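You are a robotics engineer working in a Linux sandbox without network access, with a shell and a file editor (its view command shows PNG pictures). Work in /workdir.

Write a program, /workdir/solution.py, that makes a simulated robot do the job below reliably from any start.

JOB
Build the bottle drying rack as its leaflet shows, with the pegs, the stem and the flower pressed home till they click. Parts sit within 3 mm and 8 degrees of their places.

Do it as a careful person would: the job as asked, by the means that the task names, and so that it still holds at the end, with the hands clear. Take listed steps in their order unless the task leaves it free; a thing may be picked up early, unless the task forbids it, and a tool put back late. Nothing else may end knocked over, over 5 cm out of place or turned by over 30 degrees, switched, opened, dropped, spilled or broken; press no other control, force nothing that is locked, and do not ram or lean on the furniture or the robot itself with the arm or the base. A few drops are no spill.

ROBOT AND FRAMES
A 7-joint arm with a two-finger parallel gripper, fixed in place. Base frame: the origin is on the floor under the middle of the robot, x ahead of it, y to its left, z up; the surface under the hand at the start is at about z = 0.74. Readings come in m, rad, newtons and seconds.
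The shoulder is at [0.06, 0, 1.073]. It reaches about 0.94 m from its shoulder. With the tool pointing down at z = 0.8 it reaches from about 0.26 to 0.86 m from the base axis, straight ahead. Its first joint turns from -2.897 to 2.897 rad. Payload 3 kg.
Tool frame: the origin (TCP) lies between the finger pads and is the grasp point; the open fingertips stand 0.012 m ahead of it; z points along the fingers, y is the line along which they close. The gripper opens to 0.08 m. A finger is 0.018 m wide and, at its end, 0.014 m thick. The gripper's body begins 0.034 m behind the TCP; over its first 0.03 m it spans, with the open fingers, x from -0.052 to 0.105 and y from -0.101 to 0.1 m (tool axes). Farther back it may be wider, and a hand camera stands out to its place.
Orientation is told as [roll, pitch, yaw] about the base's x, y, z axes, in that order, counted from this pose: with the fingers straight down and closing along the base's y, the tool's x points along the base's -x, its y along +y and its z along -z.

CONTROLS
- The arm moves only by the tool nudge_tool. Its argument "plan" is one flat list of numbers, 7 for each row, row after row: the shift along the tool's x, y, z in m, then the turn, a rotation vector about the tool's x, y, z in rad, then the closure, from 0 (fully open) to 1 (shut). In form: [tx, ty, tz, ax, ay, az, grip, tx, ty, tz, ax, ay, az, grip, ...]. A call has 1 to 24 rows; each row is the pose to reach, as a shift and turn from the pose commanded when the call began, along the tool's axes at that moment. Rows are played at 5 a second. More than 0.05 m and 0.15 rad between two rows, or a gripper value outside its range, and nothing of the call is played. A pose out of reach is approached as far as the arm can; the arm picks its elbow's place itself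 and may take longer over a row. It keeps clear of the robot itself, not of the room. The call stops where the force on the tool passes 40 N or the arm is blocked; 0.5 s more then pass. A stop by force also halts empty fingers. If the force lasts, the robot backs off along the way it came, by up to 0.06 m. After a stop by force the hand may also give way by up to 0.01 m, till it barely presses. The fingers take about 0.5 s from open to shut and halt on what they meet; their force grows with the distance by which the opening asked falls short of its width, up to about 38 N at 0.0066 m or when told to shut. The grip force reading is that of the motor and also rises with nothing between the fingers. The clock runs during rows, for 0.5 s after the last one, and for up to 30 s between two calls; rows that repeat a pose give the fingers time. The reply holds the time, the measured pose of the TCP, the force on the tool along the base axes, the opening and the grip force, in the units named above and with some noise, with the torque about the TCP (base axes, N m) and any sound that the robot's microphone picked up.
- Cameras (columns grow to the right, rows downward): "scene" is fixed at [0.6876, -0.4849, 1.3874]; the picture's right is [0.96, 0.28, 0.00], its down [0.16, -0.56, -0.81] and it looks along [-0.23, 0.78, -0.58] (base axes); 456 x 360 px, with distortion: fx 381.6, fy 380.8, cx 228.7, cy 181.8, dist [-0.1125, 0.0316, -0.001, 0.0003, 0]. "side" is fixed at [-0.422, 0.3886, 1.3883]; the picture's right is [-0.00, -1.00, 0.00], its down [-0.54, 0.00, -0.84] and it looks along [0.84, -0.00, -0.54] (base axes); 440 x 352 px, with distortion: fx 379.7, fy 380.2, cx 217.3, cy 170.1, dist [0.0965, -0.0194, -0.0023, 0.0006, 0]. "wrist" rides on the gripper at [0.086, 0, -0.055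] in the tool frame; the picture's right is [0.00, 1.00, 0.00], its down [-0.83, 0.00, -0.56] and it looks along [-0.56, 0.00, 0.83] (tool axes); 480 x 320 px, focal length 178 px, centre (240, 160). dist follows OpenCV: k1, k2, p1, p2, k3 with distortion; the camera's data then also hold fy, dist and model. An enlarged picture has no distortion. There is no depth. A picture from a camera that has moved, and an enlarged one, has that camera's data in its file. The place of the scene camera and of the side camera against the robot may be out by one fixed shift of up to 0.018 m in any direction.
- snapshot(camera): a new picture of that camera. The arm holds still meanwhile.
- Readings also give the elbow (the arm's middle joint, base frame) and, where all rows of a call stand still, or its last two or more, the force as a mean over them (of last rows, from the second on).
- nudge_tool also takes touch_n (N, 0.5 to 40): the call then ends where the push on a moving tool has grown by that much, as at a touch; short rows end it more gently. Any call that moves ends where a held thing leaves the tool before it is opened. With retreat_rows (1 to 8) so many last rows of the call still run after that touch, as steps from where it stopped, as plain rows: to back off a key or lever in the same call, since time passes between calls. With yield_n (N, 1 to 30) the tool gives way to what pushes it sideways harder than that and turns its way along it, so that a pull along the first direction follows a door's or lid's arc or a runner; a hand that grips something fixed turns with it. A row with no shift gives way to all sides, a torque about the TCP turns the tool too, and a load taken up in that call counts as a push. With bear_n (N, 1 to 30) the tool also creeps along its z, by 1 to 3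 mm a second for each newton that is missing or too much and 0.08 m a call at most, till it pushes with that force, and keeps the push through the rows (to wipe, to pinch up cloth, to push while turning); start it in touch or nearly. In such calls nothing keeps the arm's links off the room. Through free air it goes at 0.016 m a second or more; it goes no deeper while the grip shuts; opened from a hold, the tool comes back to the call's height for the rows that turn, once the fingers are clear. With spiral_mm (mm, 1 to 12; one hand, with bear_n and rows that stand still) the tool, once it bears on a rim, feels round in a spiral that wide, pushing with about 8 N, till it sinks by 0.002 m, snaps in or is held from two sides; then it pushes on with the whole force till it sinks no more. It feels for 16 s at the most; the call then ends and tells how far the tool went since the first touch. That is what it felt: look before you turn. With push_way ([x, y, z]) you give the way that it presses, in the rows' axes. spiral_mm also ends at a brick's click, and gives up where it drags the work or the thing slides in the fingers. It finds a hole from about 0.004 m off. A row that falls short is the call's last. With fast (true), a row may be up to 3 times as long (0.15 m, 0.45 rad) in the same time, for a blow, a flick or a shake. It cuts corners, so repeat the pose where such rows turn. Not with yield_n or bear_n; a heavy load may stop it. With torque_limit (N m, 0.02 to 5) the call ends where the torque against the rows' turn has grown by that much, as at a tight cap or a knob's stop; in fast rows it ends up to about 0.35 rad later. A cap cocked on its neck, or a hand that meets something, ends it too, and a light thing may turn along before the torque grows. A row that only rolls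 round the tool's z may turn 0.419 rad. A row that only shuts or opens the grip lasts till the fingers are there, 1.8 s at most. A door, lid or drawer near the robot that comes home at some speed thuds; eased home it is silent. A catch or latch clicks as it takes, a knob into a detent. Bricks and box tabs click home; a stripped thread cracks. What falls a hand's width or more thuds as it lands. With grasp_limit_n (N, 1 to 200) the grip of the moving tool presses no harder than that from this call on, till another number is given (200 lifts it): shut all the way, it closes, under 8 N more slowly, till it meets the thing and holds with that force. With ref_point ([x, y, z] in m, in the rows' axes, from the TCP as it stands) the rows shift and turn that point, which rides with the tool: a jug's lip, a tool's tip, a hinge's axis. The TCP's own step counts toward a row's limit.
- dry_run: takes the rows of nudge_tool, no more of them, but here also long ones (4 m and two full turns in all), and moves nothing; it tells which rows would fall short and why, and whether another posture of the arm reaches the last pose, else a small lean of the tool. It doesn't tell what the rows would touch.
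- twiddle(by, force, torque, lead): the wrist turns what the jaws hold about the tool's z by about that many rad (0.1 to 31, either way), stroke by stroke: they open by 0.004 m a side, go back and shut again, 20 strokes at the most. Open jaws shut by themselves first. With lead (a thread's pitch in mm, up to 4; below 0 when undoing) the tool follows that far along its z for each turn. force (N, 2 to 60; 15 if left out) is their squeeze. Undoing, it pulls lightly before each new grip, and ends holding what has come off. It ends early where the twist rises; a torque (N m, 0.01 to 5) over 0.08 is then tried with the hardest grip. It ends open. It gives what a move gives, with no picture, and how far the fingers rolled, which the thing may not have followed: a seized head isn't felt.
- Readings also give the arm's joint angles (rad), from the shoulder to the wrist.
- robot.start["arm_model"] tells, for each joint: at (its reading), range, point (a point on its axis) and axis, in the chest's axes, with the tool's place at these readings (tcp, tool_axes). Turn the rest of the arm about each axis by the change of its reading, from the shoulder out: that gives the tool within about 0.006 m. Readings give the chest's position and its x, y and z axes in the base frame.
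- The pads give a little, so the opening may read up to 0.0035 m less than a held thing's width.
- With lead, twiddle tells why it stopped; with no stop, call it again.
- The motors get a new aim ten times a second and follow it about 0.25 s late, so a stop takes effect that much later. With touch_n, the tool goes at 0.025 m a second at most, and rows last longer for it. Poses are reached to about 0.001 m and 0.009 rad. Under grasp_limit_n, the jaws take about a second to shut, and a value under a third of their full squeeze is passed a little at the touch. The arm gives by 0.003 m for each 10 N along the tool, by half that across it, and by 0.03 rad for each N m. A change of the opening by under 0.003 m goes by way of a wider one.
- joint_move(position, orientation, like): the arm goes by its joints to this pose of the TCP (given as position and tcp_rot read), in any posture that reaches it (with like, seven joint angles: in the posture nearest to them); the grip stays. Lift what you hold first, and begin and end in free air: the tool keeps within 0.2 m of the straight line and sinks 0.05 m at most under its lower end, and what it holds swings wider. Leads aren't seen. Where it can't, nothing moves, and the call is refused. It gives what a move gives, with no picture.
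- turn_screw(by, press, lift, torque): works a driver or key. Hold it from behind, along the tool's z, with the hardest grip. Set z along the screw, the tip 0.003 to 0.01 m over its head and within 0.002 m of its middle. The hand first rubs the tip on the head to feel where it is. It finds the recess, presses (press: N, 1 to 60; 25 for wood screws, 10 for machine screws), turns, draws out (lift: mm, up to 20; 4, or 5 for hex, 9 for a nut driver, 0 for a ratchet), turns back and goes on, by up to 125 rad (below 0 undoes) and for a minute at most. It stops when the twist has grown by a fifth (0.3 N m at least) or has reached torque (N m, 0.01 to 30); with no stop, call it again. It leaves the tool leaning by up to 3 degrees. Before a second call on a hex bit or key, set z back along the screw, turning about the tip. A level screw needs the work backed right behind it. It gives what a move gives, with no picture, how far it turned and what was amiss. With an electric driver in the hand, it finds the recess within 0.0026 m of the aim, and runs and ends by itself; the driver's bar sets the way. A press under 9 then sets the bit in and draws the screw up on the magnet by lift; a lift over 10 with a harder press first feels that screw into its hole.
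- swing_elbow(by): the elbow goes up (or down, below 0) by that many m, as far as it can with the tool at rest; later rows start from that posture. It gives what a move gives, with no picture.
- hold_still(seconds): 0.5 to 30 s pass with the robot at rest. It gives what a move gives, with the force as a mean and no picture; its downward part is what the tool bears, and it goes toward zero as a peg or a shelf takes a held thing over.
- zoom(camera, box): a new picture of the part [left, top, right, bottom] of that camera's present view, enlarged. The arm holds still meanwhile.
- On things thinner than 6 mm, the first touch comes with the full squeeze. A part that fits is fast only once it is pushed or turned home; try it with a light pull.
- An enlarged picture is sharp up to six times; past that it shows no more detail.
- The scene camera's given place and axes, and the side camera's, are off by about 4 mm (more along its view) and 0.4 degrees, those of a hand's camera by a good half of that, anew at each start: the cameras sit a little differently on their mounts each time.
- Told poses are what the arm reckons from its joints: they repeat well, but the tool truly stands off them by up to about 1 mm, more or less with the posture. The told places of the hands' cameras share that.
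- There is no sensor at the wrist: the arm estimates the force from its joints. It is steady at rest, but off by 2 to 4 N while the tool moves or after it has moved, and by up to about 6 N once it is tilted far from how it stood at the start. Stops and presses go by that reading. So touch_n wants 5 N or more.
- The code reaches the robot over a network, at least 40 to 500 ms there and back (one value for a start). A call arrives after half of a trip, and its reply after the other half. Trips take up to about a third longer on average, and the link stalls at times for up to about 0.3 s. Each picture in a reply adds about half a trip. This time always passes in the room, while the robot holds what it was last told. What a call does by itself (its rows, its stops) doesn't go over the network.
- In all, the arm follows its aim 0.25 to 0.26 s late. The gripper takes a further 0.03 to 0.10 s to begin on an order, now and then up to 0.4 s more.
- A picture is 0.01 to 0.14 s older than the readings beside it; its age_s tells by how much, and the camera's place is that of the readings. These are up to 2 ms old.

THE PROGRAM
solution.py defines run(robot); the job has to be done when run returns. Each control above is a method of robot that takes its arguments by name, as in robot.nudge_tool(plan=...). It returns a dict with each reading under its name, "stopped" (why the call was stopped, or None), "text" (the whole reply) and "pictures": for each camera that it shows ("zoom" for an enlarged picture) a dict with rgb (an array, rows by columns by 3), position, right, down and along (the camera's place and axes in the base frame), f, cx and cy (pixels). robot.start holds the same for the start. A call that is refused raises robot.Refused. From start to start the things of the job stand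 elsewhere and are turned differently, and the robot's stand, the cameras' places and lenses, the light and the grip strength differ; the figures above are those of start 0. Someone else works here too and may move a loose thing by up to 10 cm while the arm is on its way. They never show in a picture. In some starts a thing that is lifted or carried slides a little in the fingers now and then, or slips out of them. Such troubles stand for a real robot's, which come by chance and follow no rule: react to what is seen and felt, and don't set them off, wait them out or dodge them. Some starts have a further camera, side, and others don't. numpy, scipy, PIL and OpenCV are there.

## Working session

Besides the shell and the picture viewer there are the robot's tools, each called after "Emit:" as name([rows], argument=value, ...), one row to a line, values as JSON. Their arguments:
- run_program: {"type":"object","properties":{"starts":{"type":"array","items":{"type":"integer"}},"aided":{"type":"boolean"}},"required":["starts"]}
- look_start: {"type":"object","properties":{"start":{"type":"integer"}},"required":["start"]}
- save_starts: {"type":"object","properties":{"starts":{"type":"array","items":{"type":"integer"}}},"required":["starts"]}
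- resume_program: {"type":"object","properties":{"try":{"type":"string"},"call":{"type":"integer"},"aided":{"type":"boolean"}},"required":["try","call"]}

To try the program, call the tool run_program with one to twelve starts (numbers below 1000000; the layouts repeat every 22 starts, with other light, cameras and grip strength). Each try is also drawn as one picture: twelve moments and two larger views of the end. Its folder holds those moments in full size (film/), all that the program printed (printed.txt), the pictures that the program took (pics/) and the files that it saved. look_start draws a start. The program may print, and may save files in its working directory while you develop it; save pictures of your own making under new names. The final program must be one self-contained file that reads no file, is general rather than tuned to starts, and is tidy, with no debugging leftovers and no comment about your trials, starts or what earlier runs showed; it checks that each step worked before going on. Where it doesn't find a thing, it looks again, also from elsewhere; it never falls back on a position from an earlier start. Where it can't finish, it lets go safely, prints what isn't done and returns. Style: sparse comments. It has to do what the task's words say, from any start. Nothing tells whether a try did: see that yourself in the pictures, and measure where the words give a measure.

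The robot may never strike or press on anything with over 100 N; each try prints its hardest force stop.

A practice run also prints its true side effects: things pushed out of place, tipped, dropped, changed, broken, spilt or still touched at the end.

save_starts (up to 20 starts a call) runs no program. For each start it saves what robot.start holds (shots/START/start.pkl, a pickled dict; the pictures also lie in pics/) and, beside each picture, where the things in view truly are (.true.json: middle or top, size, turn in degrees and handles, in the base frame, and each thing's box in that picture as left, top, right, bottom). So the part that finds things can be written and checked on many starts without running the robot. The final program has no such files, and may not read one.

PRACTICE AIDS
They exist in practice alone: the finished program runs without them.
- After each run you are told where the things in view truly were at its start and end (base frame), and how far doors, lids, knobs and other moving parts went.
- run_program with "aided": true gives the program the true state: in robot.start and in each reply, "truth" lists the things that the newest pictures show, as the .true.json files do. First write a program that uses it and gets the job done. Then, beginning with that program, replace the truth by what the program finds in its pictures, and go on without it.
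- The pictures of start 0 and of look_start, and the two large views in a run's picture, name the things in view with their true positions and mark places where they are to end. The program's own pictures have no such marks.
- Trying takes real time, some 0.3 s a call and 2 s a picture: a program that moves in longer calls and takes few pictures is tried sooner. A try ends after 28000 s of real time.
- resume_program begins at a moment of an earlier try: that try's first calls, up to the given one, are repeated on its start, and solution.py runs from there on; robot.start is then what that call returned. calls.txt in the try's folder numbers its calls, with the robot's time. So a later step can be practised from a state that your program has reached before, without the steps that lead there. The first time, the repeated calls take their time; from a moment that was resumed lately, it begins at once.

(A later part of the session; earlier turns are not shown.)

```bash
cd /workdir && ls && wc -l src/*.py && cat build.sh
```

```text
__pycache__
build.sh
calib.pkl
core.py
dv.py
ed.py
exp
explib.py
geo.py
keys.pkl
l7.pkl
mont.py
old
pics
replay.py
runs
sh2.sh
shots
show.sh
solution.py
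src
start0
t_ax.py
t_base.py
t_base2.py
t_c233.py
t_cache.py
t_cal.py
t_carve.py
t_chg.py
t_col.py
t_end.py
t_ex.py
t_ex2.py
t_ex3.py
t_fall.py
t_far.py
t_fore.py
t_fore2.py
t_hoop.py
t_keep.py
t_l7.py
t_l7b.py
t_leaf.py
t_lie.py
t_map.py
t_mem.py
t_o.py
t_pics.py
t_plan.py
t_plan2.py
t_plan3.py
t_q.py
t_rand.py
t_rim.py
t_ring.py
t_scan.py
t_slide.py
t_stem.py
t_stem2.py
t_top.py
t_trace.py
t_track.py
t_tray.py
t_tw.py
t_w233.py
t_when.py
t_why.py
tr.py
truth_all.py
v
x_base.npy
x_hoop.py
x_plans.py
  369 src/a_geometry.py
  341 src/b_vision.py
  185 src/c_arm.py
  271 src/d_scene.py
  284 src/e_plan.py
  408 src/f_task.py
  230 src/z_dev.py
 2088 total
#!/bin/bash
cd /workdir; cat src/[a-f]_*.py > core.py
if [ "$1" = final ]; then grep -v '^ *note(' core.py > solution.py; elif [ "$1" = dev ]; then cat core.py src/z_dev.py > solution.py; echo -e "$2" >> solution.py; fi
python3 -m py_compile solution.py core.py
```

```bash
cd /workdir && cat src/f_task.py
```

```text
# ---------------------------------------------------------------- task

ATTEMPTS = 15


def turned(offset):
    return abs(heading(offset[:3, 0])) > 0.1


def askew(offset):
    """Whether a part's pose against its seat is too far off."""
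    return norm(offset[:3, 3]) > 0.004 or lean(offset) > 0.055 or turned(offset)


class Builder:
    """`held` is the part in the fingers, with its pose in the tool frame."""

    def __init__(self, robot):
        self.arm = Arm(robot)
        self.scene = Scene(self.arm)
        self.held = self.grasp = self.origin = None
        self.pads, self.offered = 0., False

    def travel(self, goal):
        """Goes over everything to the goal."""
        arm = self.arm
        arm.unwind()
        height = headroom(self.scene, arm.aim, goal, max(arm.width, arm.opening), self.held)
        way = [raised(T, height - T[2, 3]) for T in (arm.aim, goal)]
        if wrist_room(raised(goal, -0.09), self.scene.points()) < 0.015:
            arm.move(*way)
            arm.unwind(0.15)
            way = []
        arm.move(*way, goal)

    def pick(self, seat):
        """Fallen parts go first. If none can go straight to its seat, it is turned over, or the way is cleared."""
        scene, shape = self.scene, seat.shape
        things = [thing for thing in scene.loose if thing.shape is shape]

        def fitting(grasp):
            return placing(scene, seat, inv(grasp.local), grasp.loosened)[0]

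        fallen = [thing for thing in things if lean(thing.pose) > 0.5]
        direct = choose(scene, fallen, fitting) or choose(scene, things, fitting)
        choice = direct or removal(scene, things) or removal(scene, hindrances(scene, things))
        if not choice:
            raise Setback(f'no {shape.name} is within reach')
        self.take(*choice)
        self.arm.lift(0.03, 0.01)
        if not direct:
            self.lay(laying(scene, self.held, self.grasp.opening)[1])
            raise Setback(f'a {choice[0].shape.name} had to be laid down elsewhere')

    def take(self, thing, T, grasp):
        arm, scene, shape = self.arm, self.scene, thing.shape
        thing.pose = T
        blockers = near(scene.points([thing]), thing.middle, 0.2)

        def tool_at(distance):
            return backed(thing.pose @ grasp.local @ shift(-Y * self.pads), distance)

        def see(views):
            spread = [0.002, 0.002, 0.0015, 0.03, 0.03, 0.06 * bool(shape.fold)]
            found, quality = locate(shape, thing.pose, views, spread, blockers, thing.pose)
            if quality < 0.45 or norm(apply(found, grasp.point) - apply(T, grasp.point)) > 0.02:
                raise Setback(f'the {shape.name} is not where it was')
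            thing.pose = found

        arm.opening = grasp.opening
        self.travel(raised(tool_at(APPROACH), 0.06))
        first = arm.look()
        scene.check(first, thing)
        see([first])
        scene.shunned.append(tool_at(0))
        if arm.approach(tool_at(APPROACH + 0.002)):
            raise Setback(f'the hand met something on its way to the {shape.name}')
        second = arm.look(thing.skin)
        see([second])
        see([first, second])
        arm.move(tool_at(APPROACH))
        left = arm.feel(arm.aim[:3, 2] * APPROACH, 10, 0.004)
        low = lowest(tool_at(0), hand_boxes(grasp.opening)) < thing.skin[:, 2].min() + 0.003
        lying = lean(thing.pose) > 0.5
        caught = grasp.catches(shape, inv(arm.tool) @ thing.pose)
        if left > max(0.01 * caught, 0.005 * low):
            raise Setback(f'the hand met something at the {shape.name}')
        if left and caught and not lying:
            arm.lift(0.001)
        if low and lying and not left:
            arm.feel(-UP * 0.006, 6, 0.001)
        arm.grip(0)
        if abs(arm.width + 0.001 - grasp.width) > 0.0035:
            raise Setback(f'the grasp missed the {shape.name}')
        scene.shunned.pop()
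        scene.loose = [other for other in scene.loose if other is not thing]
        self.held = Thing(shape, grasp.clamped(inv(arm.tool) @ thing.pose, self.pads))
        self.grasp, self.origin = grasp, thing.pose

    def see_held(self, view, blockers=()):
        held, tool = self.held, self.arm.tool
        T, quality = locate(held.shape, tool @ held.pose, [view], [0.001, 0.0007, 0.001, 0.025, 0.025, 0.005],
                            blockers, self.grasp.contact(tool @ held.pose), free=[1, 0, 1, 1, 1, 4])
        if quality < 0.4:
            raise Setback(f'the {held.shape.name} is not in the hand as it should be')
        held.pose = inv(tool) @ T
        self.pads += 0.3 * (np.clip(apply(held.pose, self.grasp.point)[1], -0.002, 0.002) - self.pads)

    def blockers(self, at):
        load = [apply(self.arm.tool, self.held.skin)] if self.held else []
        return joined([near(self.scene.points(base=False), at, 0.3), *load])

    def see_base(self, view, at, reach):
        scene = self.scene
        spread = np.array([0.6, 0.6, 0.1, 0.4, 0.4, 3]) * reach
        base, quality = fit(BASE, scene.base, [view], spread, reach, self.blockers(at), shift(at))
        if 0 < quality < 0.4:
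            raise Setback('the base is not where it was')
        scene.base = base

    def see_stem(self, view, top):
        scene = self.scene
        stem = next(thing for thing in scene.built() if thing.shape is STEM)
        blockers = self.blockers(top)
        blockers = blockers[STEM.distance(apply(inv(stem.pose), blockers)) > 0.002]
        T, quality = fit(STEM_TOP, stem.pose, [view], np.array([0.001, 0.001, 0.0004, 0.002, 0.002, 0]), 0.002,
                         blockers, shift(top))
        if quality > 0.45:
            scene.base = shift(apply(T @ inv(stem.pose), top) - top) @ scene.base

    def install(self, seat):
        arm, scene, held = self.arm, self.scene, self.held
        cost, local = placing(scene, seat, held.pose, self.grasp.loosened)
        if cost == np.inf:
            raise Setback(f'the {seat.shape.name} cannot be put in as it is held')

        def tool_at(height):
            return raised(scene.base @ local, height) @ inv(held.pose)

        def mouth():
            return apply(scene.base @ local, UP * seat.depth)

        self.travel(tool_at(seat.depth + 0.04))
        self.offered = True
        view = arm.look()
        self.see_base(view, mouth(), 0.004)
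        self.see_held(view)
        if seat.on_stem:
            self.see_stem(view, mouth())
        gap, play = (0.022, 0.001) if seat.on_stem else (0.012, 0.002)
        arm.clicked = False
        for aside in play * np.array([0, 0, 1, -1, 2, -2]):
            if not arm.approach(tool_at(seat.depth + gap)):
                around = mouth() - UP * 0.02 * seat.on_stem + circle(np.arange(8) * TURN / 8) * 0.045
                view = arm.look(np.r_[apply(arm.tool, held.skin), around])
                if seat.on_stem:
                    self.see_stem(view, mouth())
                else:
                    self.see_base(view, mouth(), 0.002)
                self.see_held(view, near(scene.points(base=False), mouth(), 0.15))
                arm.approach(shift(unit(arm.aim[:3, 0] * [1, 1, 0]) * aside) @ tool_at(seat.depth + 0.004))
            note('miss', six(inv(arm.aim) @ arm.tool), six(inv(tool_at(seat.depth + 0.004)) @ arm.tool))
            if self.push_home(seat, (scene.base @ local)[2, 3]):
                return self.release(seat)
            arm.lift(gap, 0.006)
        raise Setback(f'the {seat.shape.name} does not go in')

    def push_home(self, seat, level):
        """Tells whether the part went in; level is the height of its foot when it is home."""
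        arm, held = self.arm, self.held

        def height():
            return (arm.tool @ held.pose)[2, 3] - level

        if not arm.clicked:
            arm.feel(-UP * (height() + 0.006 if seat.clicks else min(height() + 0.002, 0.019)), 8)
        note('entered', round(height(), 4), 'of', round(seat.depth, 4), arm.clicked, arm.reading['ft_force'])
        entered = height() < seat.depth - 0.004
        if not seat.clicks:
            way = height() - fall(seat, held.pose)
            if entered and way > 0.001:
                arm.feel(-UP * (way + 0.001), 10, 0.004 if seat.on_stem else 0.002)
            return entered
        above_rim = height() - seat.depth
        if not entered and not arm.clicked:
            arm.spiral(18, 0.004)
            note('spiral', round(height(), 4), arm.clicked)
        for force in (18, 25, 30):
            if not arm.clicked and height() < above_rim + seat.depth - 0.002 + entered:
                arm.feel(-UP * (max(height(), 0) + force / 2500), force)
                note('pressed', round(height(), 4), arm.clicked, arm.reading['ft_force'])
        if arm.clicked and arm.push < 6:
            arm.feel(-UP * 0.005, 10, 0.001)
            note('after', round(height(), 4), arm.reading['ft_force'])
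        if not arm.clicked and not entered:
            held.pose = inv(arm.tool) @ raised(arm.tool @ held.pose, -above_rim)
        return arm.clicked

    def release(self, seat):
        arm = self.arm
        if arm.push > 6:
            arm.lift((arm.push - 3) / 3000)
        if seat.shape is HOOP and self.grasp.along is Y:
            self.wedge(seat)
        elif seat.shape is HOOP:
            foot = self.scene.base @ seat.local
            arm.move(foot @ spin(-0.04, Y) @ inv(foot) @ arm.aim)
        self.let_go()

    def wedge(self, seat):
        """A hoop tips in its sockets unless it is twisted against their walls, which the loosened fingers do softly."""
        arm, home = self.arm, self.scene.base @ seat.local
        upright, self.held = arm.aim, None
        for _ in range(5):
            arm.grip(self.grasp.width + 0.002)
            arm.opening = max(arm.opening, arm.width)
            arm.play(line(arm.aim, home @ spin(0.165) @ inv(home) @ upright))
            arm.opening = self.grasp.loosened
            arm.play(line(arm.aim, upright) + [upright])
            T = self.inspect(seat, [arm.look(apply(home, HOOP.skin))])
            if T is None or lean(inv(home) @ T) < 0.036:
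                return
            upright = shift(-home[:3, 0] * 0.0004 * np.sign(T[:3, 2] @ home[:3, 0])) @ upright
            arm.move(upright)

    def stand_up(self, seat, T):
        """A leaning hoop leaves no room for a finger at its top, so the fingers slide onto it from its outer leg."""
        arm, home = self.arm, self.scene.base @ seat.local
        self.grasp = grasps(HOOP)[0]
        cost, local = placing(self.scene, seat, inv(self.grasp.local), self.grasp.loosened)
        if cost == np.inf:
            raise Setback('the hoop cannot be reached in its seat')
        top = self.scene.base @ local @ self.grasp.local
        off = apply(inv(home) @ T, UP * 0.052)[0]
        aside = off - np.clip(off, -0.0027, 0.0027)
        before, beside, around = (shift(home[:3, :3] @ [x, y, -0.013]) @ top
                                  for x, y in ((aside, -0.051), (aside, -0.041), (0, -0.038)))
        arm.opening = 0.014
        self.travel(before)
        arm.move(beside, around, top, step=0.004)
        self.wedge(seat)
        self.let_go()

    def let_go(self):
        arm, self.held = self.arm, None
        if arm.opening < self.grasp.loosened:
            arm.grip(self.grasp.loosened)
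        clear = backed(arm.aim, 0.025)
        arm.move(clear, raised(clear, 0.025), step=0.015)

    def inspect(self, seat, views, least=0.35):
        """The pose of the part in its seat, or None if it is not there."""
        scene, home = self.scene, self.scene.base @ seat.local
        others = [thing for thing in scene.built() if norm(thing.pose - home) > 1e-6]
        blockers = joined(thing.skin for thing in others + scene.loose + [Thing(BASE, scene.base)])
        spread = [0.001, 0.001, 0.0015, 0.05, 0.05, 0.05 * bool(seat.shape.fold)]
        T, quality = locate(seat.shape, home, views, spread, near(blockers, home[:3, 3], 0.2), home)
        note('inspected', seat.shape.name, round(quality, 2), six(seat.offset(scene.base, T)))
        return T if quality > least and norm(seat.offset(scene.base, T)[:3, 3]) < 0.007 else None

    def straighten(self, seat, T):
        """Grips a part that stands in its seat and sets it right."""
        arm, scene = self.arm, self.scene
        if seat.shape is HOOP and seat.offset(scene.base, T)[2, 3] < 0.003:
            return self.stand_up(seat, T)
        choice = choose(scene, [Thing(seat.shape, T)])
        if not choice:
            raise Setback(f'the {seat.shape.name} cannot be reached in its seat')
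        self.take(*choice)
        T = arm.tool @ self.held.pose
        offset = seat.offset(scene.base, T)
        home, error = T @ inv(offset), np.r_[offset[:2, 3], 0, rotvec(offset[:3, :3])]
        path = [raised(home @ twist(share * error), offset[2, 3]) for share in np.linspace(0.9, 0, 10)]
        arm.clicked = False
        arm.play([part @ inv(self.held.pose) for part in path], touch_n=15)
        if not self.push_home(seat, home[2, 3]):
            raise Setback(f'the {seat.shape.name} does not go in')
        self.release(seat)

    def confirm(self, seat):
        """A part that does not click is looked at once the fingers have left it."""
        for _ in range(4):
            T = self.inspect(seat, [self.arm.look(apply(self.scene.base @ seat.local, seat.shape.skin))])
            if T is None:
                raise Setback(f'the {seat.shape.name} is not in its seat')
            if not askew(seat.offset(self.scene.base, T)):
                return
            self.straighten(seat, T)
        raise Setback(f'the {seat.shape.name} does not stay straight')

    def lay(self, tool):
        self.travel(raised(tool, 0.035))
        self.arm.feel(-UP * 0.037, 8)
        self.arm.grip(self.grasp.opening)
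        self.let_go()

    def put_back(self):
        self.lay(self.origin @ inv(self.held.pose))

    def back_off(self):
        arm = self.arm
        if self.held and arm.width < self.grasp.width / 2:
            self.held = None
        if not self.held:
            arm.grip(max(arm.opening, arm.width + 0.01))
            arm.move(backed(arm.aim, 0.02), step=0.01)

    def regroup(self, seat, attempt):
        """Finds out afresh how things stand; returns the pose of the part if it is in its seat."""
        scene = self.scene
        self.back_off()
        if self.held and attempt % 3 == 0:
            self.put_back()
        home = Thing(seat.shape, scene.base @ seat.local)
        if self.held:
            scene.find_base(scene.circle_round(home.middle))
            return None
        if self.offered:
            seated = self.inspect(seat, scene.circle_round(home.middle, home.surroundings), 0.5)
            if seated is not None:
                return seated
        scene.survey()

    def fill(self, seat):
        self.offered = seat.filled
        seat.filled = False
        for attempt in range(self.offered, ATTEMPTS):
            try:
                seated = self.regroup(seat, attempt) if attempt else None
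                if seated is not None:
                    self.straighten(seat, seated)
                else:
                    if not self.held:
                        self.pick(seat)
                    self.install(seat)
                if not seat.clicks:
                    self.confirm(seat)
                seat.filled = True
                return
            except Setback as setback:
                print(f'{seat.shape.name}: {setback}')
        raise Setback(f'the {seat.shape.name} could not be fitted')

    def review(self):
        """The parts that do not click may have shifted since they were put in."""
        scene = self.scene
        for rounds_left in range(4, -1, -1):
            seats, views = scene.overview(HOOP, POT)
            scene.base = locate(BASE, scene.base, views, [0.001, 0.001, 0.0003, 0.002, 0.002, 0.01],
                                scene.points(base=False))[0]
            poses = [(seat, self.inspect(seat, views)) for seat in seats]
            amiss = [seat for seat, T in poses if T is None or askew(seat.offset(scene.base, T))]
            seats, views = scene.overview(WIDE, NARROW)
            poses = [(seat, self.inspect(seat, views, 0.5)) for seat in seats]
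            rings = {seat: T for seat, T in poses if T is not None and turned(seat.offset(scene.base, T))}
            if not amiss and not rings:
                return
            if not rounds_left:
                raise Setback('not straight: ' + ', '.join(seat.shape.name for seat in [*amiss, *rings]))
            for seat, T in rings.items():
                self.turn_back(seat, T)
            for seat in amiss:
                self.fill(seat)

    def turn_back(self, seat, T):
        """The flower keeps a ring on the stem, so it is only turned, never lifted."""
        seat.filled = False
        try:
            self.straighten(seat, T)
        except Setback as setback:
            print(f'{seat.shape.name}: {setback}')
            self.held = None
            self.back_off()
        finally:
            seat.filled = True

    def build(self):
        for attempt in range(4):
            try:
                self.scene.begin()
                break
            except Setback as setback:
                print(setback)
        else:
            raise Setback('the table could not be surveyed')
        for seat in self.scene.seats:
            self.fill(seat)
        self.review()

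    def withdraw(self):
        for step in (self.back_off, lambda: self.held and self.put_back(), self.arm.rise):
            try:
                step()
            except Setback as setback:
                print(setback)


def run(robot):
    builder = Builder(robot)
    try:
        builder.build()
        print('The rack is built.')
    except Setback as setback:
        left = [seat.shape.name for seat in builder.scene.seats if not seat.filled]
        print(f'Stopped: {setback}. Not fitted: {", ".join(left) or "nothing, but the last check is not done"}.')
        builder.withdraw()
```

```bash
cd /workdir && cat src/e_plan.py
```

```text
# ---------------------------------------------------------------- planning

# A place to take a part at: the tool's yaw there (None for any), the line that the pads touch, and the slack at each.
Hold = collections.namedtuple('Hold', 'point width yaw along slack cost', defaults=(0., UP, 0.005, 0.))


def shaft(width, heights, slack):
    return [Hold(UP * z, width, slack=slack - 0.002 * bool(i), cost=0.15 * i ** 0.4) for i, z in enumerate(heights)]


def bars(width, heights, at=(0, 0), cost=0.):
    return [Hold(np.r_[at, z], width, None, cost=cost) for z in heights]


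def branches(ring):
    return [Hold(0.3 * rod.a + 0.7 * rod.b, 0.006, None, unit(rod.b - rod.a), cost=0.5)
            for _, rod in ring.solids if isinstance(rod, Rod)]


STANDING = {
    HOOP: [Hold(UP * 0.073, 0.008, TURN / 4, Y, 0.009), Hold(UP * 0.052, 0.074, slack=0.003, cost=0.8)]
    + [Hold(Y * y + UP * 0.05, 0.008, slack=0.007, cost=0.9) for y in (0.033, -0.033)],
    POT: [Hold(UP * z, 0.054, slack=0.012, cost=cost) for z, cost in ((0.066, 0), (0.075, 0.1), (0.082, 0.25))],
    SHORT: shaft(0.0124, (0.065, 0.048), 0.009),
    TALL: shaft(0.0124, (0.11, 0.085), 0.009),
    STEM: shaft(0.012, (0.174, 0.148, 0.11), 0.009),
    WIDE: [Hold(UP * 0.029, 0.025, slack=0.006), Hold(UP * 0.033 + X * 0.031, 0.069, TURN / 2, Y, cost=0.9)]
    + [Hold(UP * 0.032, 0.025, yaw, cost=0.15) for yaw in np.arange(1, 4) * TURN / 16],
    SLEEVE: shaft(0.021, (0.034, 0.026), 0.008),
    NARROW: [Hold(UP * 0.029, 0.025), Hold(UP * 0.035, 0.073, TURN / 8, slack=0.0035, cost=0.3)]
    + [Hold(UP * 0.032, 0.025, yaw, slack=0.0045, cost=0.15) for yaw in (-0.24, 0.24)],
    FLOWER: [Hold(UP * 0.016, 0.04, side * TURN / 4, Y, 0.009) for side in (1, -1)]}
FALLEN = {
    HOOP: [Hold(UP * 0.054, 0.074, slack=0.003), Hold(UP * 0.072, 0.008, None, Y, cost=0.2)]
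    + [bar for y in (0.033, -0.033) for bar in bars(0.008, (0.052, 0.035, 0.015), (0, y), 0.1)],
    POT: bars(0.054, (0.075, 0.06, 0.04, 0.02, 0.005)),
    SHORT: bars(0.0124, np.arange(0.076, 0.025, -0.012)),
    TALL: bars(0.0124, np.arange(0.121, 0.025, -0.013)),
    STEM: bars(0.012, np.arange(0.182, 0.095, -0.014)) + bars(0.0184, np.arange(0.076, 0.015, -0.01), cost=0.2),
    WIDE: bars(0.025, (0.022, 0.013, 0.004)) + branches(WIDE),
    SLEEVE: bars(0.021, (0.033, 0.02)),
    NARROW: bars(0.025, (0.022, 0.013, 0.004)) + branches(NARROW),
    FLOWER: bars(0.0246, [0.003]) + [Hold(UP * 0.017, 0.04, a, circle(a)) for a in (np.arange(5) + 1.25) * TURN / 5]}
APPROACH = 0.034


class Grasp:
    """A hold with the tool's pose in the part's frame."""

    def __init__(self, hold, local, cost):
        self.point, self.width, self.along = hold.point, hold.width, hold.along
        self.local, self.cost = local, hold.cost + cost
        self.opening, self.loosened = min(self.width + 2 * hold.slack, WIDEST), min(self.width + 0.01, WIDEST)

    def fits(self, shape):
        own = apply(inv(self.local), shape.skin)
        return (box_distance(hand_boxes(self.opening), own).min() > 0.001
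                and box_distance(hand_boxes(self.width + 0.006), own).min() > -0.0005)

    def catches(self, shape, T):
        """Whether the pads would close on the part, with this pose in the tool frame."""
        pad = grid((-0.008, self.width / 2 - 0.002, -0.011), (0.008, self.width / 2 - 0.002, 0.009), 0.002)
        return shape.distance(apply(inv(T), np.r_[pad, pad * [1, -1, 1]])).min() < 0

    def contact(self, T):
        """The frame in which the part at this pose is touched: x along the line of contact, y across the pads."""
        across = np.cross(self.local[:3, 1], self.along)
        return T @ pose(np.c_[self.along, self.local[:3, 1], -across], self.point)

    def clamped(self, T, middle):
        """The part's pose in the tool frame once the pads have centred and squared it."""
        point, along = apply(T, self.point), T[:3, :3] @ self.along
        square = rot(np.cross(along, unit(along * [1, 0, 1])))
        return pose(square, [point[0], middle, point[2]]) @ shift(-point) @ T


@functools.cache
def grasps(shape):
    """For a standing part, the best first."""
    pitches = np.r_[0.15, np.arange(0.3, 0.52, 0.03), 0.58, 0.68, 0.8, 0.95]
    options = [Grasp(hold, pointing_down(hold.point, hold.yaw, pitch), 0.6 * pitch ** 2 + 0.1 * abs(pitch))
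               for hold in STANDING[shape] for pitch in np.r_[0, pitches, -pitches]]
    return sorted((grasp for grasp in options if grasp.fits(shape)), key=lambda grasp: grasp.cost)


def fallen_grasps(shape, T, floor):
    """The fingers close nearly level. Where the part lies low, only the pads' corners get at it."""
    for hold in FALLEN[shape]:
        point, along = apply(T, hold.point), T[:3, :3] @ hold.along
        if hold.yaw is None:
            ways = rot(np.outer(np.arange(24) * TURN / 24, along)) @ unit(np.cross(along, UP + 1e-6 * X))
        else:
            ways = np.outer([1, -1], T[:3, :3] @ circle(hold.yaw + TURN / 4))
        for across, pitch in itertools.product(ways[abs(ways[:, 2]) < 0.35], np.arange(-0.6, 1.3, 0.1)):
            down = unit(across * across[2] - UP)
            tool = pose(np.c_[np.cross(across, down), across, down], point) @ spin(pitch, Y)
            corner = np.array([-0.009 * np.clip(3 * tool[2, 0], -1, 1), 0, 0.012])
            excess = floor + 0.0003 - lowest(tool, hand_boxes(hold.width + 2 * hold.slack)[:6])
            least = max(excess / -(tool[2, :3] @ corner), 0)
            for share in {least, max(least, 0.7)} if least < 0.82 else ():
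                grasp = Grasp(hold, inv(T) @ tool @ shift(-share * corner), 0.4 * share ** 2 + 0.5 * abs(across[2]))
                if grasp.fits(shape):
                    yield grasp


def lowest(tool, boxes):
    return apply(tool, joined(map(corners, boxes)))[:, 2].min()


def room(tool, opening, points, floor=TABLE):
    """The gaps around the fingers, and around the rest of the hand and the wrist."""
    boxes, rods = hand_boxes(opening), links(tool)
    q = apply(inv(tool), points)
    q = q[(abs(q - [0.03, 0, -0.06]) < [0.12, 0.14, 0.13]).all(1)]
    bottom = min(min(rod.a[2], rod.b[2]) - rod.radius for rod in rods)
    high = points[points[:, 2] > bottom - 0.04]
    below = min(bottom, lowest(tool, boxes[6:])) - floor - 0.003
    return (box_distance(boxes[:6], q).min(initial=1),
            min(box_distance(boxes[6:], q).min(initial=below), *[rod.distance(high).min(initial=1) for rod in rods]))


class Site:
    """The surroundings of a place where the hand has to work while it sees a target.

    It comes and goes from above, so the space under the rings counts as taken.
    """

    def __init__(self, scene, target, but=(), floor=TABLE):
        self.target, self.floor, self.shunned = target, floor, scene.shunned
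        shadows = [thing.skin[::2] - UP * depth for thing in scene.built() if thing.shape in (WIDE, NARROW)
                   for depth in (0.025, 0.05, 0.075)]
        points = near(joined([scene.points(but), *shadows]), target[0], 0.4)
        self.points = points[points[:, 2] > floor + 0.001]
        self.doubt, self.ridges = near(scene.doubt, target[0], 0.3), near(scene.ridges, target[0], 0.1)
        self.screens = near(scene.points(but, base=False), target[0], 0.16)

    def cost(self, tool, opening, lift):
        tilt, yaw = posture(tool)
        if abs(yaw) > 2.65 or norm(tilt) > 1.3 or lowest(tool, hand_boxes(opening)[:6]) < self.floor:
            return np.inf
        reach, fold = max(norm(stretch(T)) for T in (tool, raised(tool, 0.12))), norm(stretch(tool)[:2])
        if reach > FARTHEST or fold < NEAREST:
            return np.inf
        stops = [tool, backed(tool, APPROACH)] if norm(tilt) > 0.35 else [tool]
        gap = (np.array([room(T, opening, self.points, self.floor) for T in stops]) * [2.5, 1]).min()
        if gap < 0.001:
            return np.inf
        eye = (raised(tool, lift) @ MOUNT)[:3, 3]
        blind = np.mean([Rod(eye, point, 0.004).distance(self.screens).min(initial=1) < 0 for point in self.target])
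        walls, ridges = (box_distance(hand_boxes(opening), apply(inv(tool), points))
                         for points in (self.doubt, self.ridges))
        wrist = ramp(wrist_room(tool, self.points), 0, -0.05) * (0.2 + ramp(forearm(tool)[1], 0.35, 0.15))
        tried = sum(np.exp(-norm((tool - T)[:3] * [1.5, 1.5, 1.5, 25]) ** 2) for T in self.shunned)
        return (np.exp(-gap / 0.008) + 0.3 * blind + wrist + tried + 0.7 * ramp(ridges.min(initial=1), 0.004, -0.002)
                + ramp(walls.min(initial=1), 0.05, -0.005) ** 2 + 0.003 * (walls < 0.01).sum()
                + 0.1 * ramp(abs(yaw), 2.2, 2.65) + 0.2 * ramp(max(reach - FARTHEST, NEAREST - fold), -0.03, 0)
                + 0.5 * ramp(norm(tilt), 0.7, 1.3) + 0.01 * abs(yaw + TURN / 8))


def cheapest(options):
    return min(options, key=lambda option: option[0])


def fall(seat, held):
    """How far above its seat a part has to be let go, so that the stem stays clear of the hand."""
    axis = np.linspace(-UP * 0.05, UP * (seat.depth - 0.004), 40)
    for height in np.arange(0, seat.depth - 0.012, 0.002) if seat.on_stem else []:
        if box_distance(hand_boxes(0.03)[6:], apply(held, axis - UP * height)).min() > 0.009:
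            return height
    return max(seat.depth - 0.012, 0) * seat.on_stem


def placing(scene, seat, held, opening):
    """The best turn to put a part in its seat in, as (cost, pose in the base's frame)."""
    home = scene.base @ seat.local
    site = Site(scene, apply(home, circle(np.arange(6) * TURN / 6) * 0.008 + UP * seat.depth))
    if seat.on_stem:
        site.points, site.screens = (points[norm(points[:, :2] - home[:2, 3], axis=1) > 0.011]
                                     for points in (site.points, site.screens))
    height = fall(seat, held)
    return cheapest((site.cost(raised(home @ turn, height) @ inv(held), opening, seat.depth + 0.012 - height),
                     seat.local @ turn) for turn in seat.shape.symmetries())


def laying(scene, held, opening):
    """The best way to set a part down on the free place, as (cost, tool pose).

    A slender part is laid flat where a leaning hand gets at it, any other as upright as it gets.
    """
    site, boxes, options = Site(scene, scene.free[None]), hand_boxes(opening), []
    slender = held.shape in (HOOP, SHORT, TALL, STEM)
    for pitch in np.arange(-0.8, 1.3, 0.1):
        tool = pointing_down(0, 0, pitch)
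        tool = raised(tool, TABLE - apply(tool, held.skin)[:, 2].min())
        drop = TABLE - min(lowest(tool, boxes[6:]) - 0.014, lowest(tool, boxes[:6]) - 0.001, TABLE)
        if drop < 0.035:
            options.append((3 * abs(lean(tool @ held.pose) - slender * TURN / 4) + 25 * drop, raised(tool, drop)))
    best = np.inf, None
    for (cost, tool), yaw in itertools.product(sorted(options, key=lambda option: option[0]), np.arange(6) * TURN / 6):
        if cost < best[0]:
            tool = shift(scene.free * [1, 1, 0]) @ spin(yaw + heading(scene.free)) @ tool
            T = tool @ held.pose
            again = pointing_down([*apply(T, UP * held.shape.height)[:2], TABLE + 0.02], heading(T[:3, 2]), 0.75)
            cost += site.cost(tool, opening, 0) + slender * min(site.cost(again, opening, 0), 3)
            best = cheapest([best, (cost, tool)])
    return best


def pick_site(scene, thing):
    target = apply(thing.pose, np.outer([0.5, 0.2, 0.9], UP * thing.shape.height))
    on_base = (abs(apply(inv(scene.base), thing.skin)[:, :2]) < [0.16, 0.1]).all()
    floor = np.clip(thing.skin[:, 2].min() - 0.001, TABLE + PLATE * on_base, TABLE + PLATE)
    return Site(scene, target, [thing], floor)


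def offers(thing, floor, usual):
    """Grasps, each with the part's equal poses that it may be used in."""
    poses = [thing.pose] + [thing.pose @ raised(spin(TURN / 2, X), SLEEVE.height)] * (thing.shape is SLEEVE)
    upright = min(poses, key=lean)
    if not usual:
        return [(grasp, [T]) for T in poses for grasp in fallen_grasps(thing.shape, T, floor)]
    turns = upright @ np.array(thing.shape.symmetries())
    return [(grasp, turns) for grasp in grasps(thing.shape) if lean(upright) < 0.5]


def choose(scene, things, later=lambda grasp: 0):
    """The best one of equal parts to take, as (thing, its pose, grasp); later(grasp) is the cost of what follows."""
    later = functools.cache(later)
    best, choice = np.inf, None
    sites = [pick_site(scene, thing) for thing in things]
    for usual in (True, False):
        options = [(*offer, thing, site)
                   for thing, site in zip(things, sites) for offer in offers(thing, site.floor, usual)]
        for grasp, poses, thing, site in sorted(options, key=lambda option: option[0].cost):
            if grasp.cost >= best:
                break
            cost, T = cheapest((site.cost(T @ grasp.local, grasp.opening, APPROACH), T) for T in poses)
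            if cost + grasp.cost < best:
                cost += grasp.cost + later(grasp)
                if cost < best:
                    best, choice = cost, (thing, T, grasp)
        if choice:
            return choice


def hindrances(scene, things):
    """The loose parts that keep the hand from the things."""
    for other in scene.loose:
        cleared = copy.copy(scene)
        cleared.loose = [thing for thing in scene.loose if thing is not other]
        close = [thing for thing in things if thing is not other and norm(thing.middle - other.middle) < 0.25]
        if choose(cleared, close):
            yield other


def removal(scene, things):
    """The choice for the first of the things that can be taken to the free place."""
    for thing in things:
        choice = choose(scene, [thing],
                        lambda grasp: laying(scene, Thing(thing.shape, inv(grasp.local)), grasp.opening)[0])
        if choice:
            return choice


def headroom(scene, start, goal, opening, held):
    """The least height at which the hand and its load get from over the start to over the goal."""
    points = np.r_[scene.points(), scene.doubt]
    height = max(start[2, 3], goal[2, 3])

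    def blocked(tool, around):
        if held:
            skin, load = held.shape.skin, tool @ held.pose
            gap = box_distance([[skin.min(0) - UP * 0.012, skin.max(0)]], apply(inv(load), around)).min(initial=1)
            if min(gap, apply(load, skin)[:, 2].min() - TABLE - 0.015) < 0.016:
                return True
        return min(room(tool, opening, around)) < 0.016 or norm(stretch(tool)) < NEAREST

    for tool in [start] + line(start, goal, 0.02):
        around = near(points, tool[:3, 3], 0.4)
        while height < HIGH + 0.1 and blocked(within_reach(raised(tool, height - tool[2, 3])), around):
            height += 0.008
    return height
```

```bash
cd /workdir && cat src/a_geometry.py
```

```text
"""Builds the bottle drying rack, guided by the hand camera and by touch."""
import collections
import contextlib
import copy
import functools
import itertools

import cv2
import numpy as np
from scipy import ndimage
from scipy.spatial import cKDTree
from scipy.spatial.transform import Rotation

norm, inv = np.linalg.norm, np.linalg.inv
X, Y, UP = np.eye(3)
TABLE = 0.74
TURN = 2 * np.pi
rng = np.random.default_rng(0)


# ---------------------------------------------------------------- poses

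def unit(v):
    return v / np.maximum(norm(v, axis=-1, keepdims=True), 1e-12)


def ramp(x, low, high):
    return np.clip((x - low) / (high - low), 0, 1)


def wrap(angle):
    return (angle + np.pi) % TURN - np.pi


def rot(v):
    return Rotation.from_rotvec(v).as_matrix()


def rotvec(R):
    return Rotation.from_matrix(R).as_rotvec()


def pose(R=np.eye(3), p=(0, 0, 0)):
    T = np.eye(4)
    T[:3, :3], T[:3, 3] = R, p
    return T


def shift(v):
    return pose(p=v)


def spin(angle, axis=UP):
    return pose(rot(axis * angle))


def raised(T, height):
    return shift(UP * height) @ T


def backed(tool, distance):
    return tool @ shift(-UP * distance)


def twist(x):
    return pose(rot(x[3:6]), x[:3])


def apply(T, points):
    return points @ T[:3, :3].T + T[:3, 3]


def heading(v):
    return np.arctan2(v[1], v[0])


def lean(T):
    return np.arccos(np.clip(T[2, 2], -1, 1))


def circle(angles):
    return np.stack([np.cos(angles), np.sin(angles), np.zeros_like(angles)], -1)


def grid(low, high, step):
    axes = [np.arange(a, b + 1e-9, step) for a, b in zip(low, high)]
    return np.stack(np.meshgrid(*axes, indexing='ij'), -1).reshape(-1, len(axes))


def thin(points, count):
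    return points[rng.permutation(len(points))[:count]]


def near(points, centre, radius):
    return points[norm(points[:, :2] - centre[:2], axis=1) < radius]


def joined(clouds):
    return np.concatenate([np.zeros((0, 3)), *clouds])


def pointing_down(point, yaw=0., pitch=0.):
    """Tool pose; the camera looks along the yaw, and a positive pitch raises it."""
    return pose(rot(UP * yaw) @ rot(Y * (np.pi + pitch)), point)


# ---------------------------------------------------------------- shapes
# An outline is a list of (points, tangents, outward normals) as seen from an eye.

def flanks(a, b, radius, eye):
    axis = unit(b - a)
    toward = eye - a - axis * ((eye - a) @ axis)
    sine = min(radius / max(norm(toward), 1e-9), 0.999)
    count = int(np.clip(norm(b - a) / 0.003, 2, 20))
    line = a + np.outer((np.arange(count) + 0.5) / count, b - a)
    sides = [unit(toward) * sine + side * np.cross(axis, unit(toward)) * np.sqrt(1 - sine ** 2)
             for side in (1, -1)]
    return [(line + radius * n, np.tile(axis, (count, 1)), np.tile(n, (count, 1))) for n in sides]


class Rod:
    def __init__(self, a, b, radius):
        self.a, self.b, self.radius = np.array(a, float), np.array(b, float), radius

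    def distance(self, points, hollow=False):
        along = self.b - self.a
        t = np.clip((points - self.a) @ along / (along @ along), 0, 1)
        return norm(points - self.a - t[..., None] * along, axis=-1) - self.radius

    def outline(self, eye):
        return flanks(self.a, self.b, self.radius, eye)


class Tube:
    def __init__(self, low, high, radius, bore=0., chamfer=0., at=(0, 0)):
        self.a, self.b = np.r_[at, low], np.r_[at, high]
        self.radius, self.bore, self.chamfer = radius, bore, chamfer

    def distance(self, points, hollow=False):
        r = norm(points[..., :2] - self.a[:2], axis=-1)
        across = r - self.radius
        if hollow and self.bore:
            across = np.maximum(across, self.bore + self.chamfer - r)
        return np.maximum(across, np.maximum(self.a[2] - points[..., 2], points[..., 2] - self.b[2]))

    def outline(self, eye):
        out = circle(np.linspace(0, TURN, 20 if self.radius < 0.02 else 48, endpoint=False))
        along = np.cross(UP, out)
        curves = flanks(self.a, self.b, self.radius, eye)
        for end, inward in ((self.a, UP), (self.b, -UP)):
            curves.append((end + self.radius * out, along, out))
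            if self.bore and (end - eye) @ inward > 0:
                curves.append((end + inward * self.chamfer + self.bore * out, along, -out))
        return curves


class Egg:
    def __init__(self, centre, radii, yaw=0.):
        self.centre, self.axes = np.array(centre, float), rot(UP * yaw) * radii
        self.inverse = inv(self.axes)

    def distance(self, points, hollow=False):
        q = (points - self.centre) @ self.inverse.T
        return (norm(q, axis=-1) - 1) / np.maximum(norm(unit(q) @ self.inverse, axis=-1), 100)

    def outline(self, eye):
        w = self.inverse @ (eye - self.centre)
        u = unit(np.cross(w, [0.3, 0.9, 0.1]))
        basis = np.array([u, np.cross(unit(w), u), unit(w)])
        out = circle(np.linspace(0, TURN, 20, endpoint=False))
        sine = min(1 / norm(w), 0.999)
        q = (out * np.sqrt(1 - sine ** 2) + UP * sine) @ basis
        along = np.cross(UP, out) @ basis
        return [(self.centre + q @ self.axes.T, unit(along @ self.axes.T), unit(q @ self.inverse))]


PINK, GREEN, YELLOW, PALE, BRIGHT = range(5)


class Shape:
    """Coloured solids in the thing's own frame: origin at its foot, z up.

    `fold` is its symmetry about z, 0 for a round thing.
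    """

    def __init__(self, name, solids, fold, size):
        self.name, self.solids, self.fold = name, solids, fold
        self.colour = solids[0][0]
        size = np.array(size)
        step = max(0.002, (np.prod(size + 0.03) / 1e5) ** (1 / 3))
        points = grid(-size * [0.5, 0.5, 0] - 0.016, size * [0.5, 0.5, 1] + 0.016, step)
        points += rng.uniform(-0.5, 0.5, points.shape) * step
        each = np.array([solid.distance(points) for _, solid in solids])
        depth = each.min(0)
        tagged = np.c_[points, np.array([colour for colour, _ in solids])[each.argmin(0)]]
        self.inside = thin(tagged[(depth < -0.0015) & (depth > -0.005)], 100)
        self.around = thin(tagged[(depth > 0.008) & (depth < 0.015) & (points[:, 2] > 0)], 100)
        skin = points[abs(depth) < step / 2]
        self.skin = skin[np.unique(np.round(skin / 0.005), axis=0, return_index=True)[1]]
        self.middle = UP * size[2] / 2
        self.height = size[2]

    def distance(self, points, hollow=False):
        return np.min([solid.distance(points, hollow) for _, solid in self.solids], axis=0)

    def outline(self, eye):
        """Points of the edges that the eye sees, with tangents, normals and colours."""
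        curves = [(*curve, np.full(len(curve[0]), colour))
                  for colour, solid in self.solids for curve in solid.outline(eye)]
        points, along, out, colours = map(np.concatenate, zip(*curves))
        rays = points[:, None] + unit(eye - points)[:, None] * np.r_[0, np.geomspace(6e-4, 0.09, 28)][:, None]
        seen = self.distance(rays, hollow=True).min(1) > -0.0002
        return points[seen], along[seen], out[seen], colours[seen]

    def turns(self, step):
        span = TURN / max(self.fold, 1)
        return np.linspace(0, span, max(1, round(span / step)) if self.fold else 1, endpoint=False)

    def symmetries(self):
        count = self.fold or 36
        return [spin(i * TURN / count) for i in range(count)]

    def attitudes(self, tilts, ways, supports):
        """How it may have fallen, resting at these heights over the table."""
        turned = [spin(way) @ spin(tilt, Y) @ spin(roll) for tilt in tilts for way in ways for roll in self.turns(0.5)]
        return [raised(T, TABLE + support - apply(T, self.skin)[:, 2].min()) for T in turned for support in supports]


def painted(colour, *solids):
    return [(colour, solid) for solid in solids]


def hoop_shape():
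    bend = [(0, 0.013 + 0.02 * np.cos(a), 0.052 + 0.02 * np.sin(a)) for a in np.linspace(0, TURN / 4, 5)]
    half = np.array([(0, 0.033, 0.004), *bend])
    line = np.r_[half, half[::-1] * [1, -1, 1]]
    solids = [Rod(a, b, 0.004) for a, b in zip(line, line[1:])] + [Egg(line[i], 0.004) for i in (0, -1)]
    return Shape('hoop', painted(PINK, *solids), 2, (0.008, 0.074, 0.076))


def peg_shape(name, colour, height):
    ball = UP * (height - 0.007)
    solids = Tube(0, 0.012, 0.0055), Tube(0.012, 0.0155, 0.0095), Rod(UP * 0.019, ball, 0.0062), Egg(ball, 0.007)
    return Shape(name, painted(colour, *solids), 0, (0.019, 0.019, height))


def ring_shape(name, colour, reach):
    solids = [Tube(0, 0.026, 0.0125, 0.0065)]
    for out in circle((np.arange(4) + 0.5) * TURN / 4):
        elbow, tip = out * (reach - 0.008) + UP * 0.014, out * reach + UP * 0.032
        solids += [Rod(out * 0.012 + UP * 0.0076, elbow, 0.0029), Rod(elbow, tip, 0.0029), Egg(tip, 0.0035)]
    return Shape(name, painted(colour, *solids), 4, (1.6 * reach, 1.6 * reach, 0.035))


def flower_shape():
    petals = [Egg(circle(a) * 0.0131 + UP * 0.017, (0.0089, 0.0074, 0.003), a) for a in np.arange(5) * TURN / 5]
    solids = painted(PINK, Tube(0, 0.016, 0.0123), *petals) + painted(YELLOW, Egg(UP * 0.02, (0.008, 0.008, 0.0037)))
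    return Shape('flower', solids, 5, (0.044, 0.044, 0.024))


HOOP_SEATS = [(-0.0165 - 0.03 * i, -0.0485) for i in range(5)]
SHORT_SEATS = [(0.063, y) for y in (-0.065, 0, 0.065)]
TALL_SEATS = [(0.128, y) for y in (-0.065, 0, 0.065)]
STEM_SEAT, POT_SEAT = (-0.107, 0.051), (-0.017, 0.0545)
PLATE, SOCKET_TOP = 0.0198, 0.033


def base_shape():
    def sockets(colour, seats, radius, bore):
        return painted(colour, *[Tube(PLATE, SOCKET_TOP, radius, bore, 0.0015, seat) for seat in seats])

    legs = [(x, y + side) for x, y in HOOP_SEATS for side in (-0.033, 0.033)]
    solids = (sockets(PINK, legs, 0.0082, 0.0044) + sockets(YELLOW, SHORT_SEATS, 0.0098, 0.006)
              + sockets(GREEN, TALL_SEATS, 0.0098, 0.006) + sockets(PALE, [STEM_SEAT], 0.0098, 0.006)
              + painted(PALE, Tube(PLATE, 0.029, 0.0315, 0.0278, 0.0015, POT_SEAT)))
    shape = Shape('base', solids, 1, (0.32, 0.2, SOCKET_TOP))
    shape.skin = np.r_[shape.skin, grid((-0.16, -0.1, PLATE), (0.16, 0.1, PLATE), 0.01)]
    return shape


def pot_shape():
    shape = Shape('pot', painted(PALE, Tube(0, 0.08, 0.027, 0.024)), 0, (0.054, 0.054, 0.08))
    out = circle(np.arange(40) * TURN / 40)
    rim, within, without = (np.c_[out * radius + UP * 0.08, np.full(40, BRIGHT)] for radius in (0.0255, 0.017, 0.035))
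    shape.inside = np.r_[shape.inside[:40], rim, rim]
    shape.around = np.r_[shape.around[:40], within, without]
    return shape


BASE = base_shape()
HOOP = hoop_shape()
POT = pot_shape()
SHORT = peg_shape('short peg', YELLOW, 0.084)
TALL = peg_shape('tall peg', GREEN, 0.129)
STEM = Shape('stem', painted(PALE, Tube(0, 0.012, 0.0055), Tube(0.012, 0.084, 0.0092), Tube(0.084, 0.189, 0.006)),
             0, (0.018, 0.018, 0.189))
STEM_TOP = Shape('stem', STEM.solids[2:], 0, (0.018, 0.018, 0.189))
WIDE = ring_shape('wide ring', GREEN, 0.044)
SLEEVE = Shape('sleeve', painted(PALE, Tube(0, 0.04, 0.0104, 0.0062, 0.001)), 0, (0.021, 0.021, 0.04))
NARROW = ring_shape('narrow ring', YELLOW, 0.033)
FLOWER = flower_shape()

RAILS = grid((-0.006, -0.042, 0.014), (0.006, 0.042, 0.014), 0.012)
CUP = circle(np.arange(8) * TURN / 8) * 0.008 + UP * 0.012
HOLDERS = {HOOP: RAILS, SHORT: CUP, TALL: CUP, STEM: CUP}


def leaflet_shape():
    def sheet(low, high, step):
        across, up = grid(low, high, step).T
        return np.c_[up * np.sin(0.52), across, 0.006 + up * np.cos(0.52)]

    edge = sheet((-0.21, 0), (0.21, 0.297), 0.003)[[0, 99, -1, -100, 0]]
    shape = Shape('leaflet', painted(PALE, *[Rod(a, b, 0.0005) for a, b in zip(edge, edge[1:])]), 1, (0.3, 0.42, 0.27))
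    rim = np.r_[grid((-0.03, -0.21, 0.006), (-0.015, 0.21, 0.006), 0.015),
                sheet((-0.235, 0), (-0.235, 0.1), 0.005), sheet((0.235, 0), (0.235, 0.1), 0.005)]
    face = thin(sheet((-0.2, 0.01), (0.2, 0.16), 0.025), 100)
    shape.inside, shape.around = (np.c_[points, np.full(len(points), PALE)] for points in (face, rim))
    shape.skin = sheet((-0.21, 0), (0.21, 0.3), 0.012)
    return shape


LEAFLET = leaflet_shape()


class Thing:
    def __init__(self, shape, T):
        self.shape, self.pose = shape, T

    @property
    def skin(self):
        return apply(self.pose, self.shape.skin)

    @property
    def middle(self):
        return apply(self.pose, self.shape.middle)

    @property
    def surroundings(self):
        return self.middle + circle(np.arange(8) * TURN / 8) * (0.035 + 0.6 * self.shape.height)


def box(x, y, z):
    return np.array([x, y, z], float).T


MOUNT = pose(np.array([[0, -0.827, -0.562], [1, 0, 0], [0, -0.562, 0.827]]), (0.086, 0, -0.055))
FINGER = ((0, 0.015), (-0.012, 0.012)), ((0.002, 0.021), (-0.022, -0.01)), ((0.004, 0.028), (-0.036, -0.02))


def hand_boxes(opening):
    """Fingers first, then the body, the camera and the flange, in the tool frame."""
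    fingers = [box((-0.0095, 0.0095), sorted(side * (opening / 2 + np.array(y))), z)
               for side in (1, -1) for y, z in FINGER]
    return fingers + [box((-0.023, 0.023), (-0.102, 0.102), (-0.06, -0.034)),
                      box((-0.032, 0.032), (-0.104, 0.104), (-0.11, -0.055)),
                      box((-0.052, -0.02), (-0.017, 0.017), (-0.11, -0.045)),
                      box((0.066, 0.113), (-0.019, 0.019), (-0.09, -0.043)),
                      box((-0.05, 0.09), (-0.045, 0.045), (-0.16, -0.085))]


def box_distance(boxes, points):
    boxes = np.array(boxes)
    q = np.maximum(boxes[:, 0] - points[..., None, :], points[..., None, :] - boxes[:, 1])
    return (norm(np.maximum(q, 0), axis=-1) + np.minimum(q.max(-1), 0)).min(-1)


def corners(block):
    return block[grid((0, 0, 0), (1, 1, 1), 1).astype(int), np.arange(3)]
```

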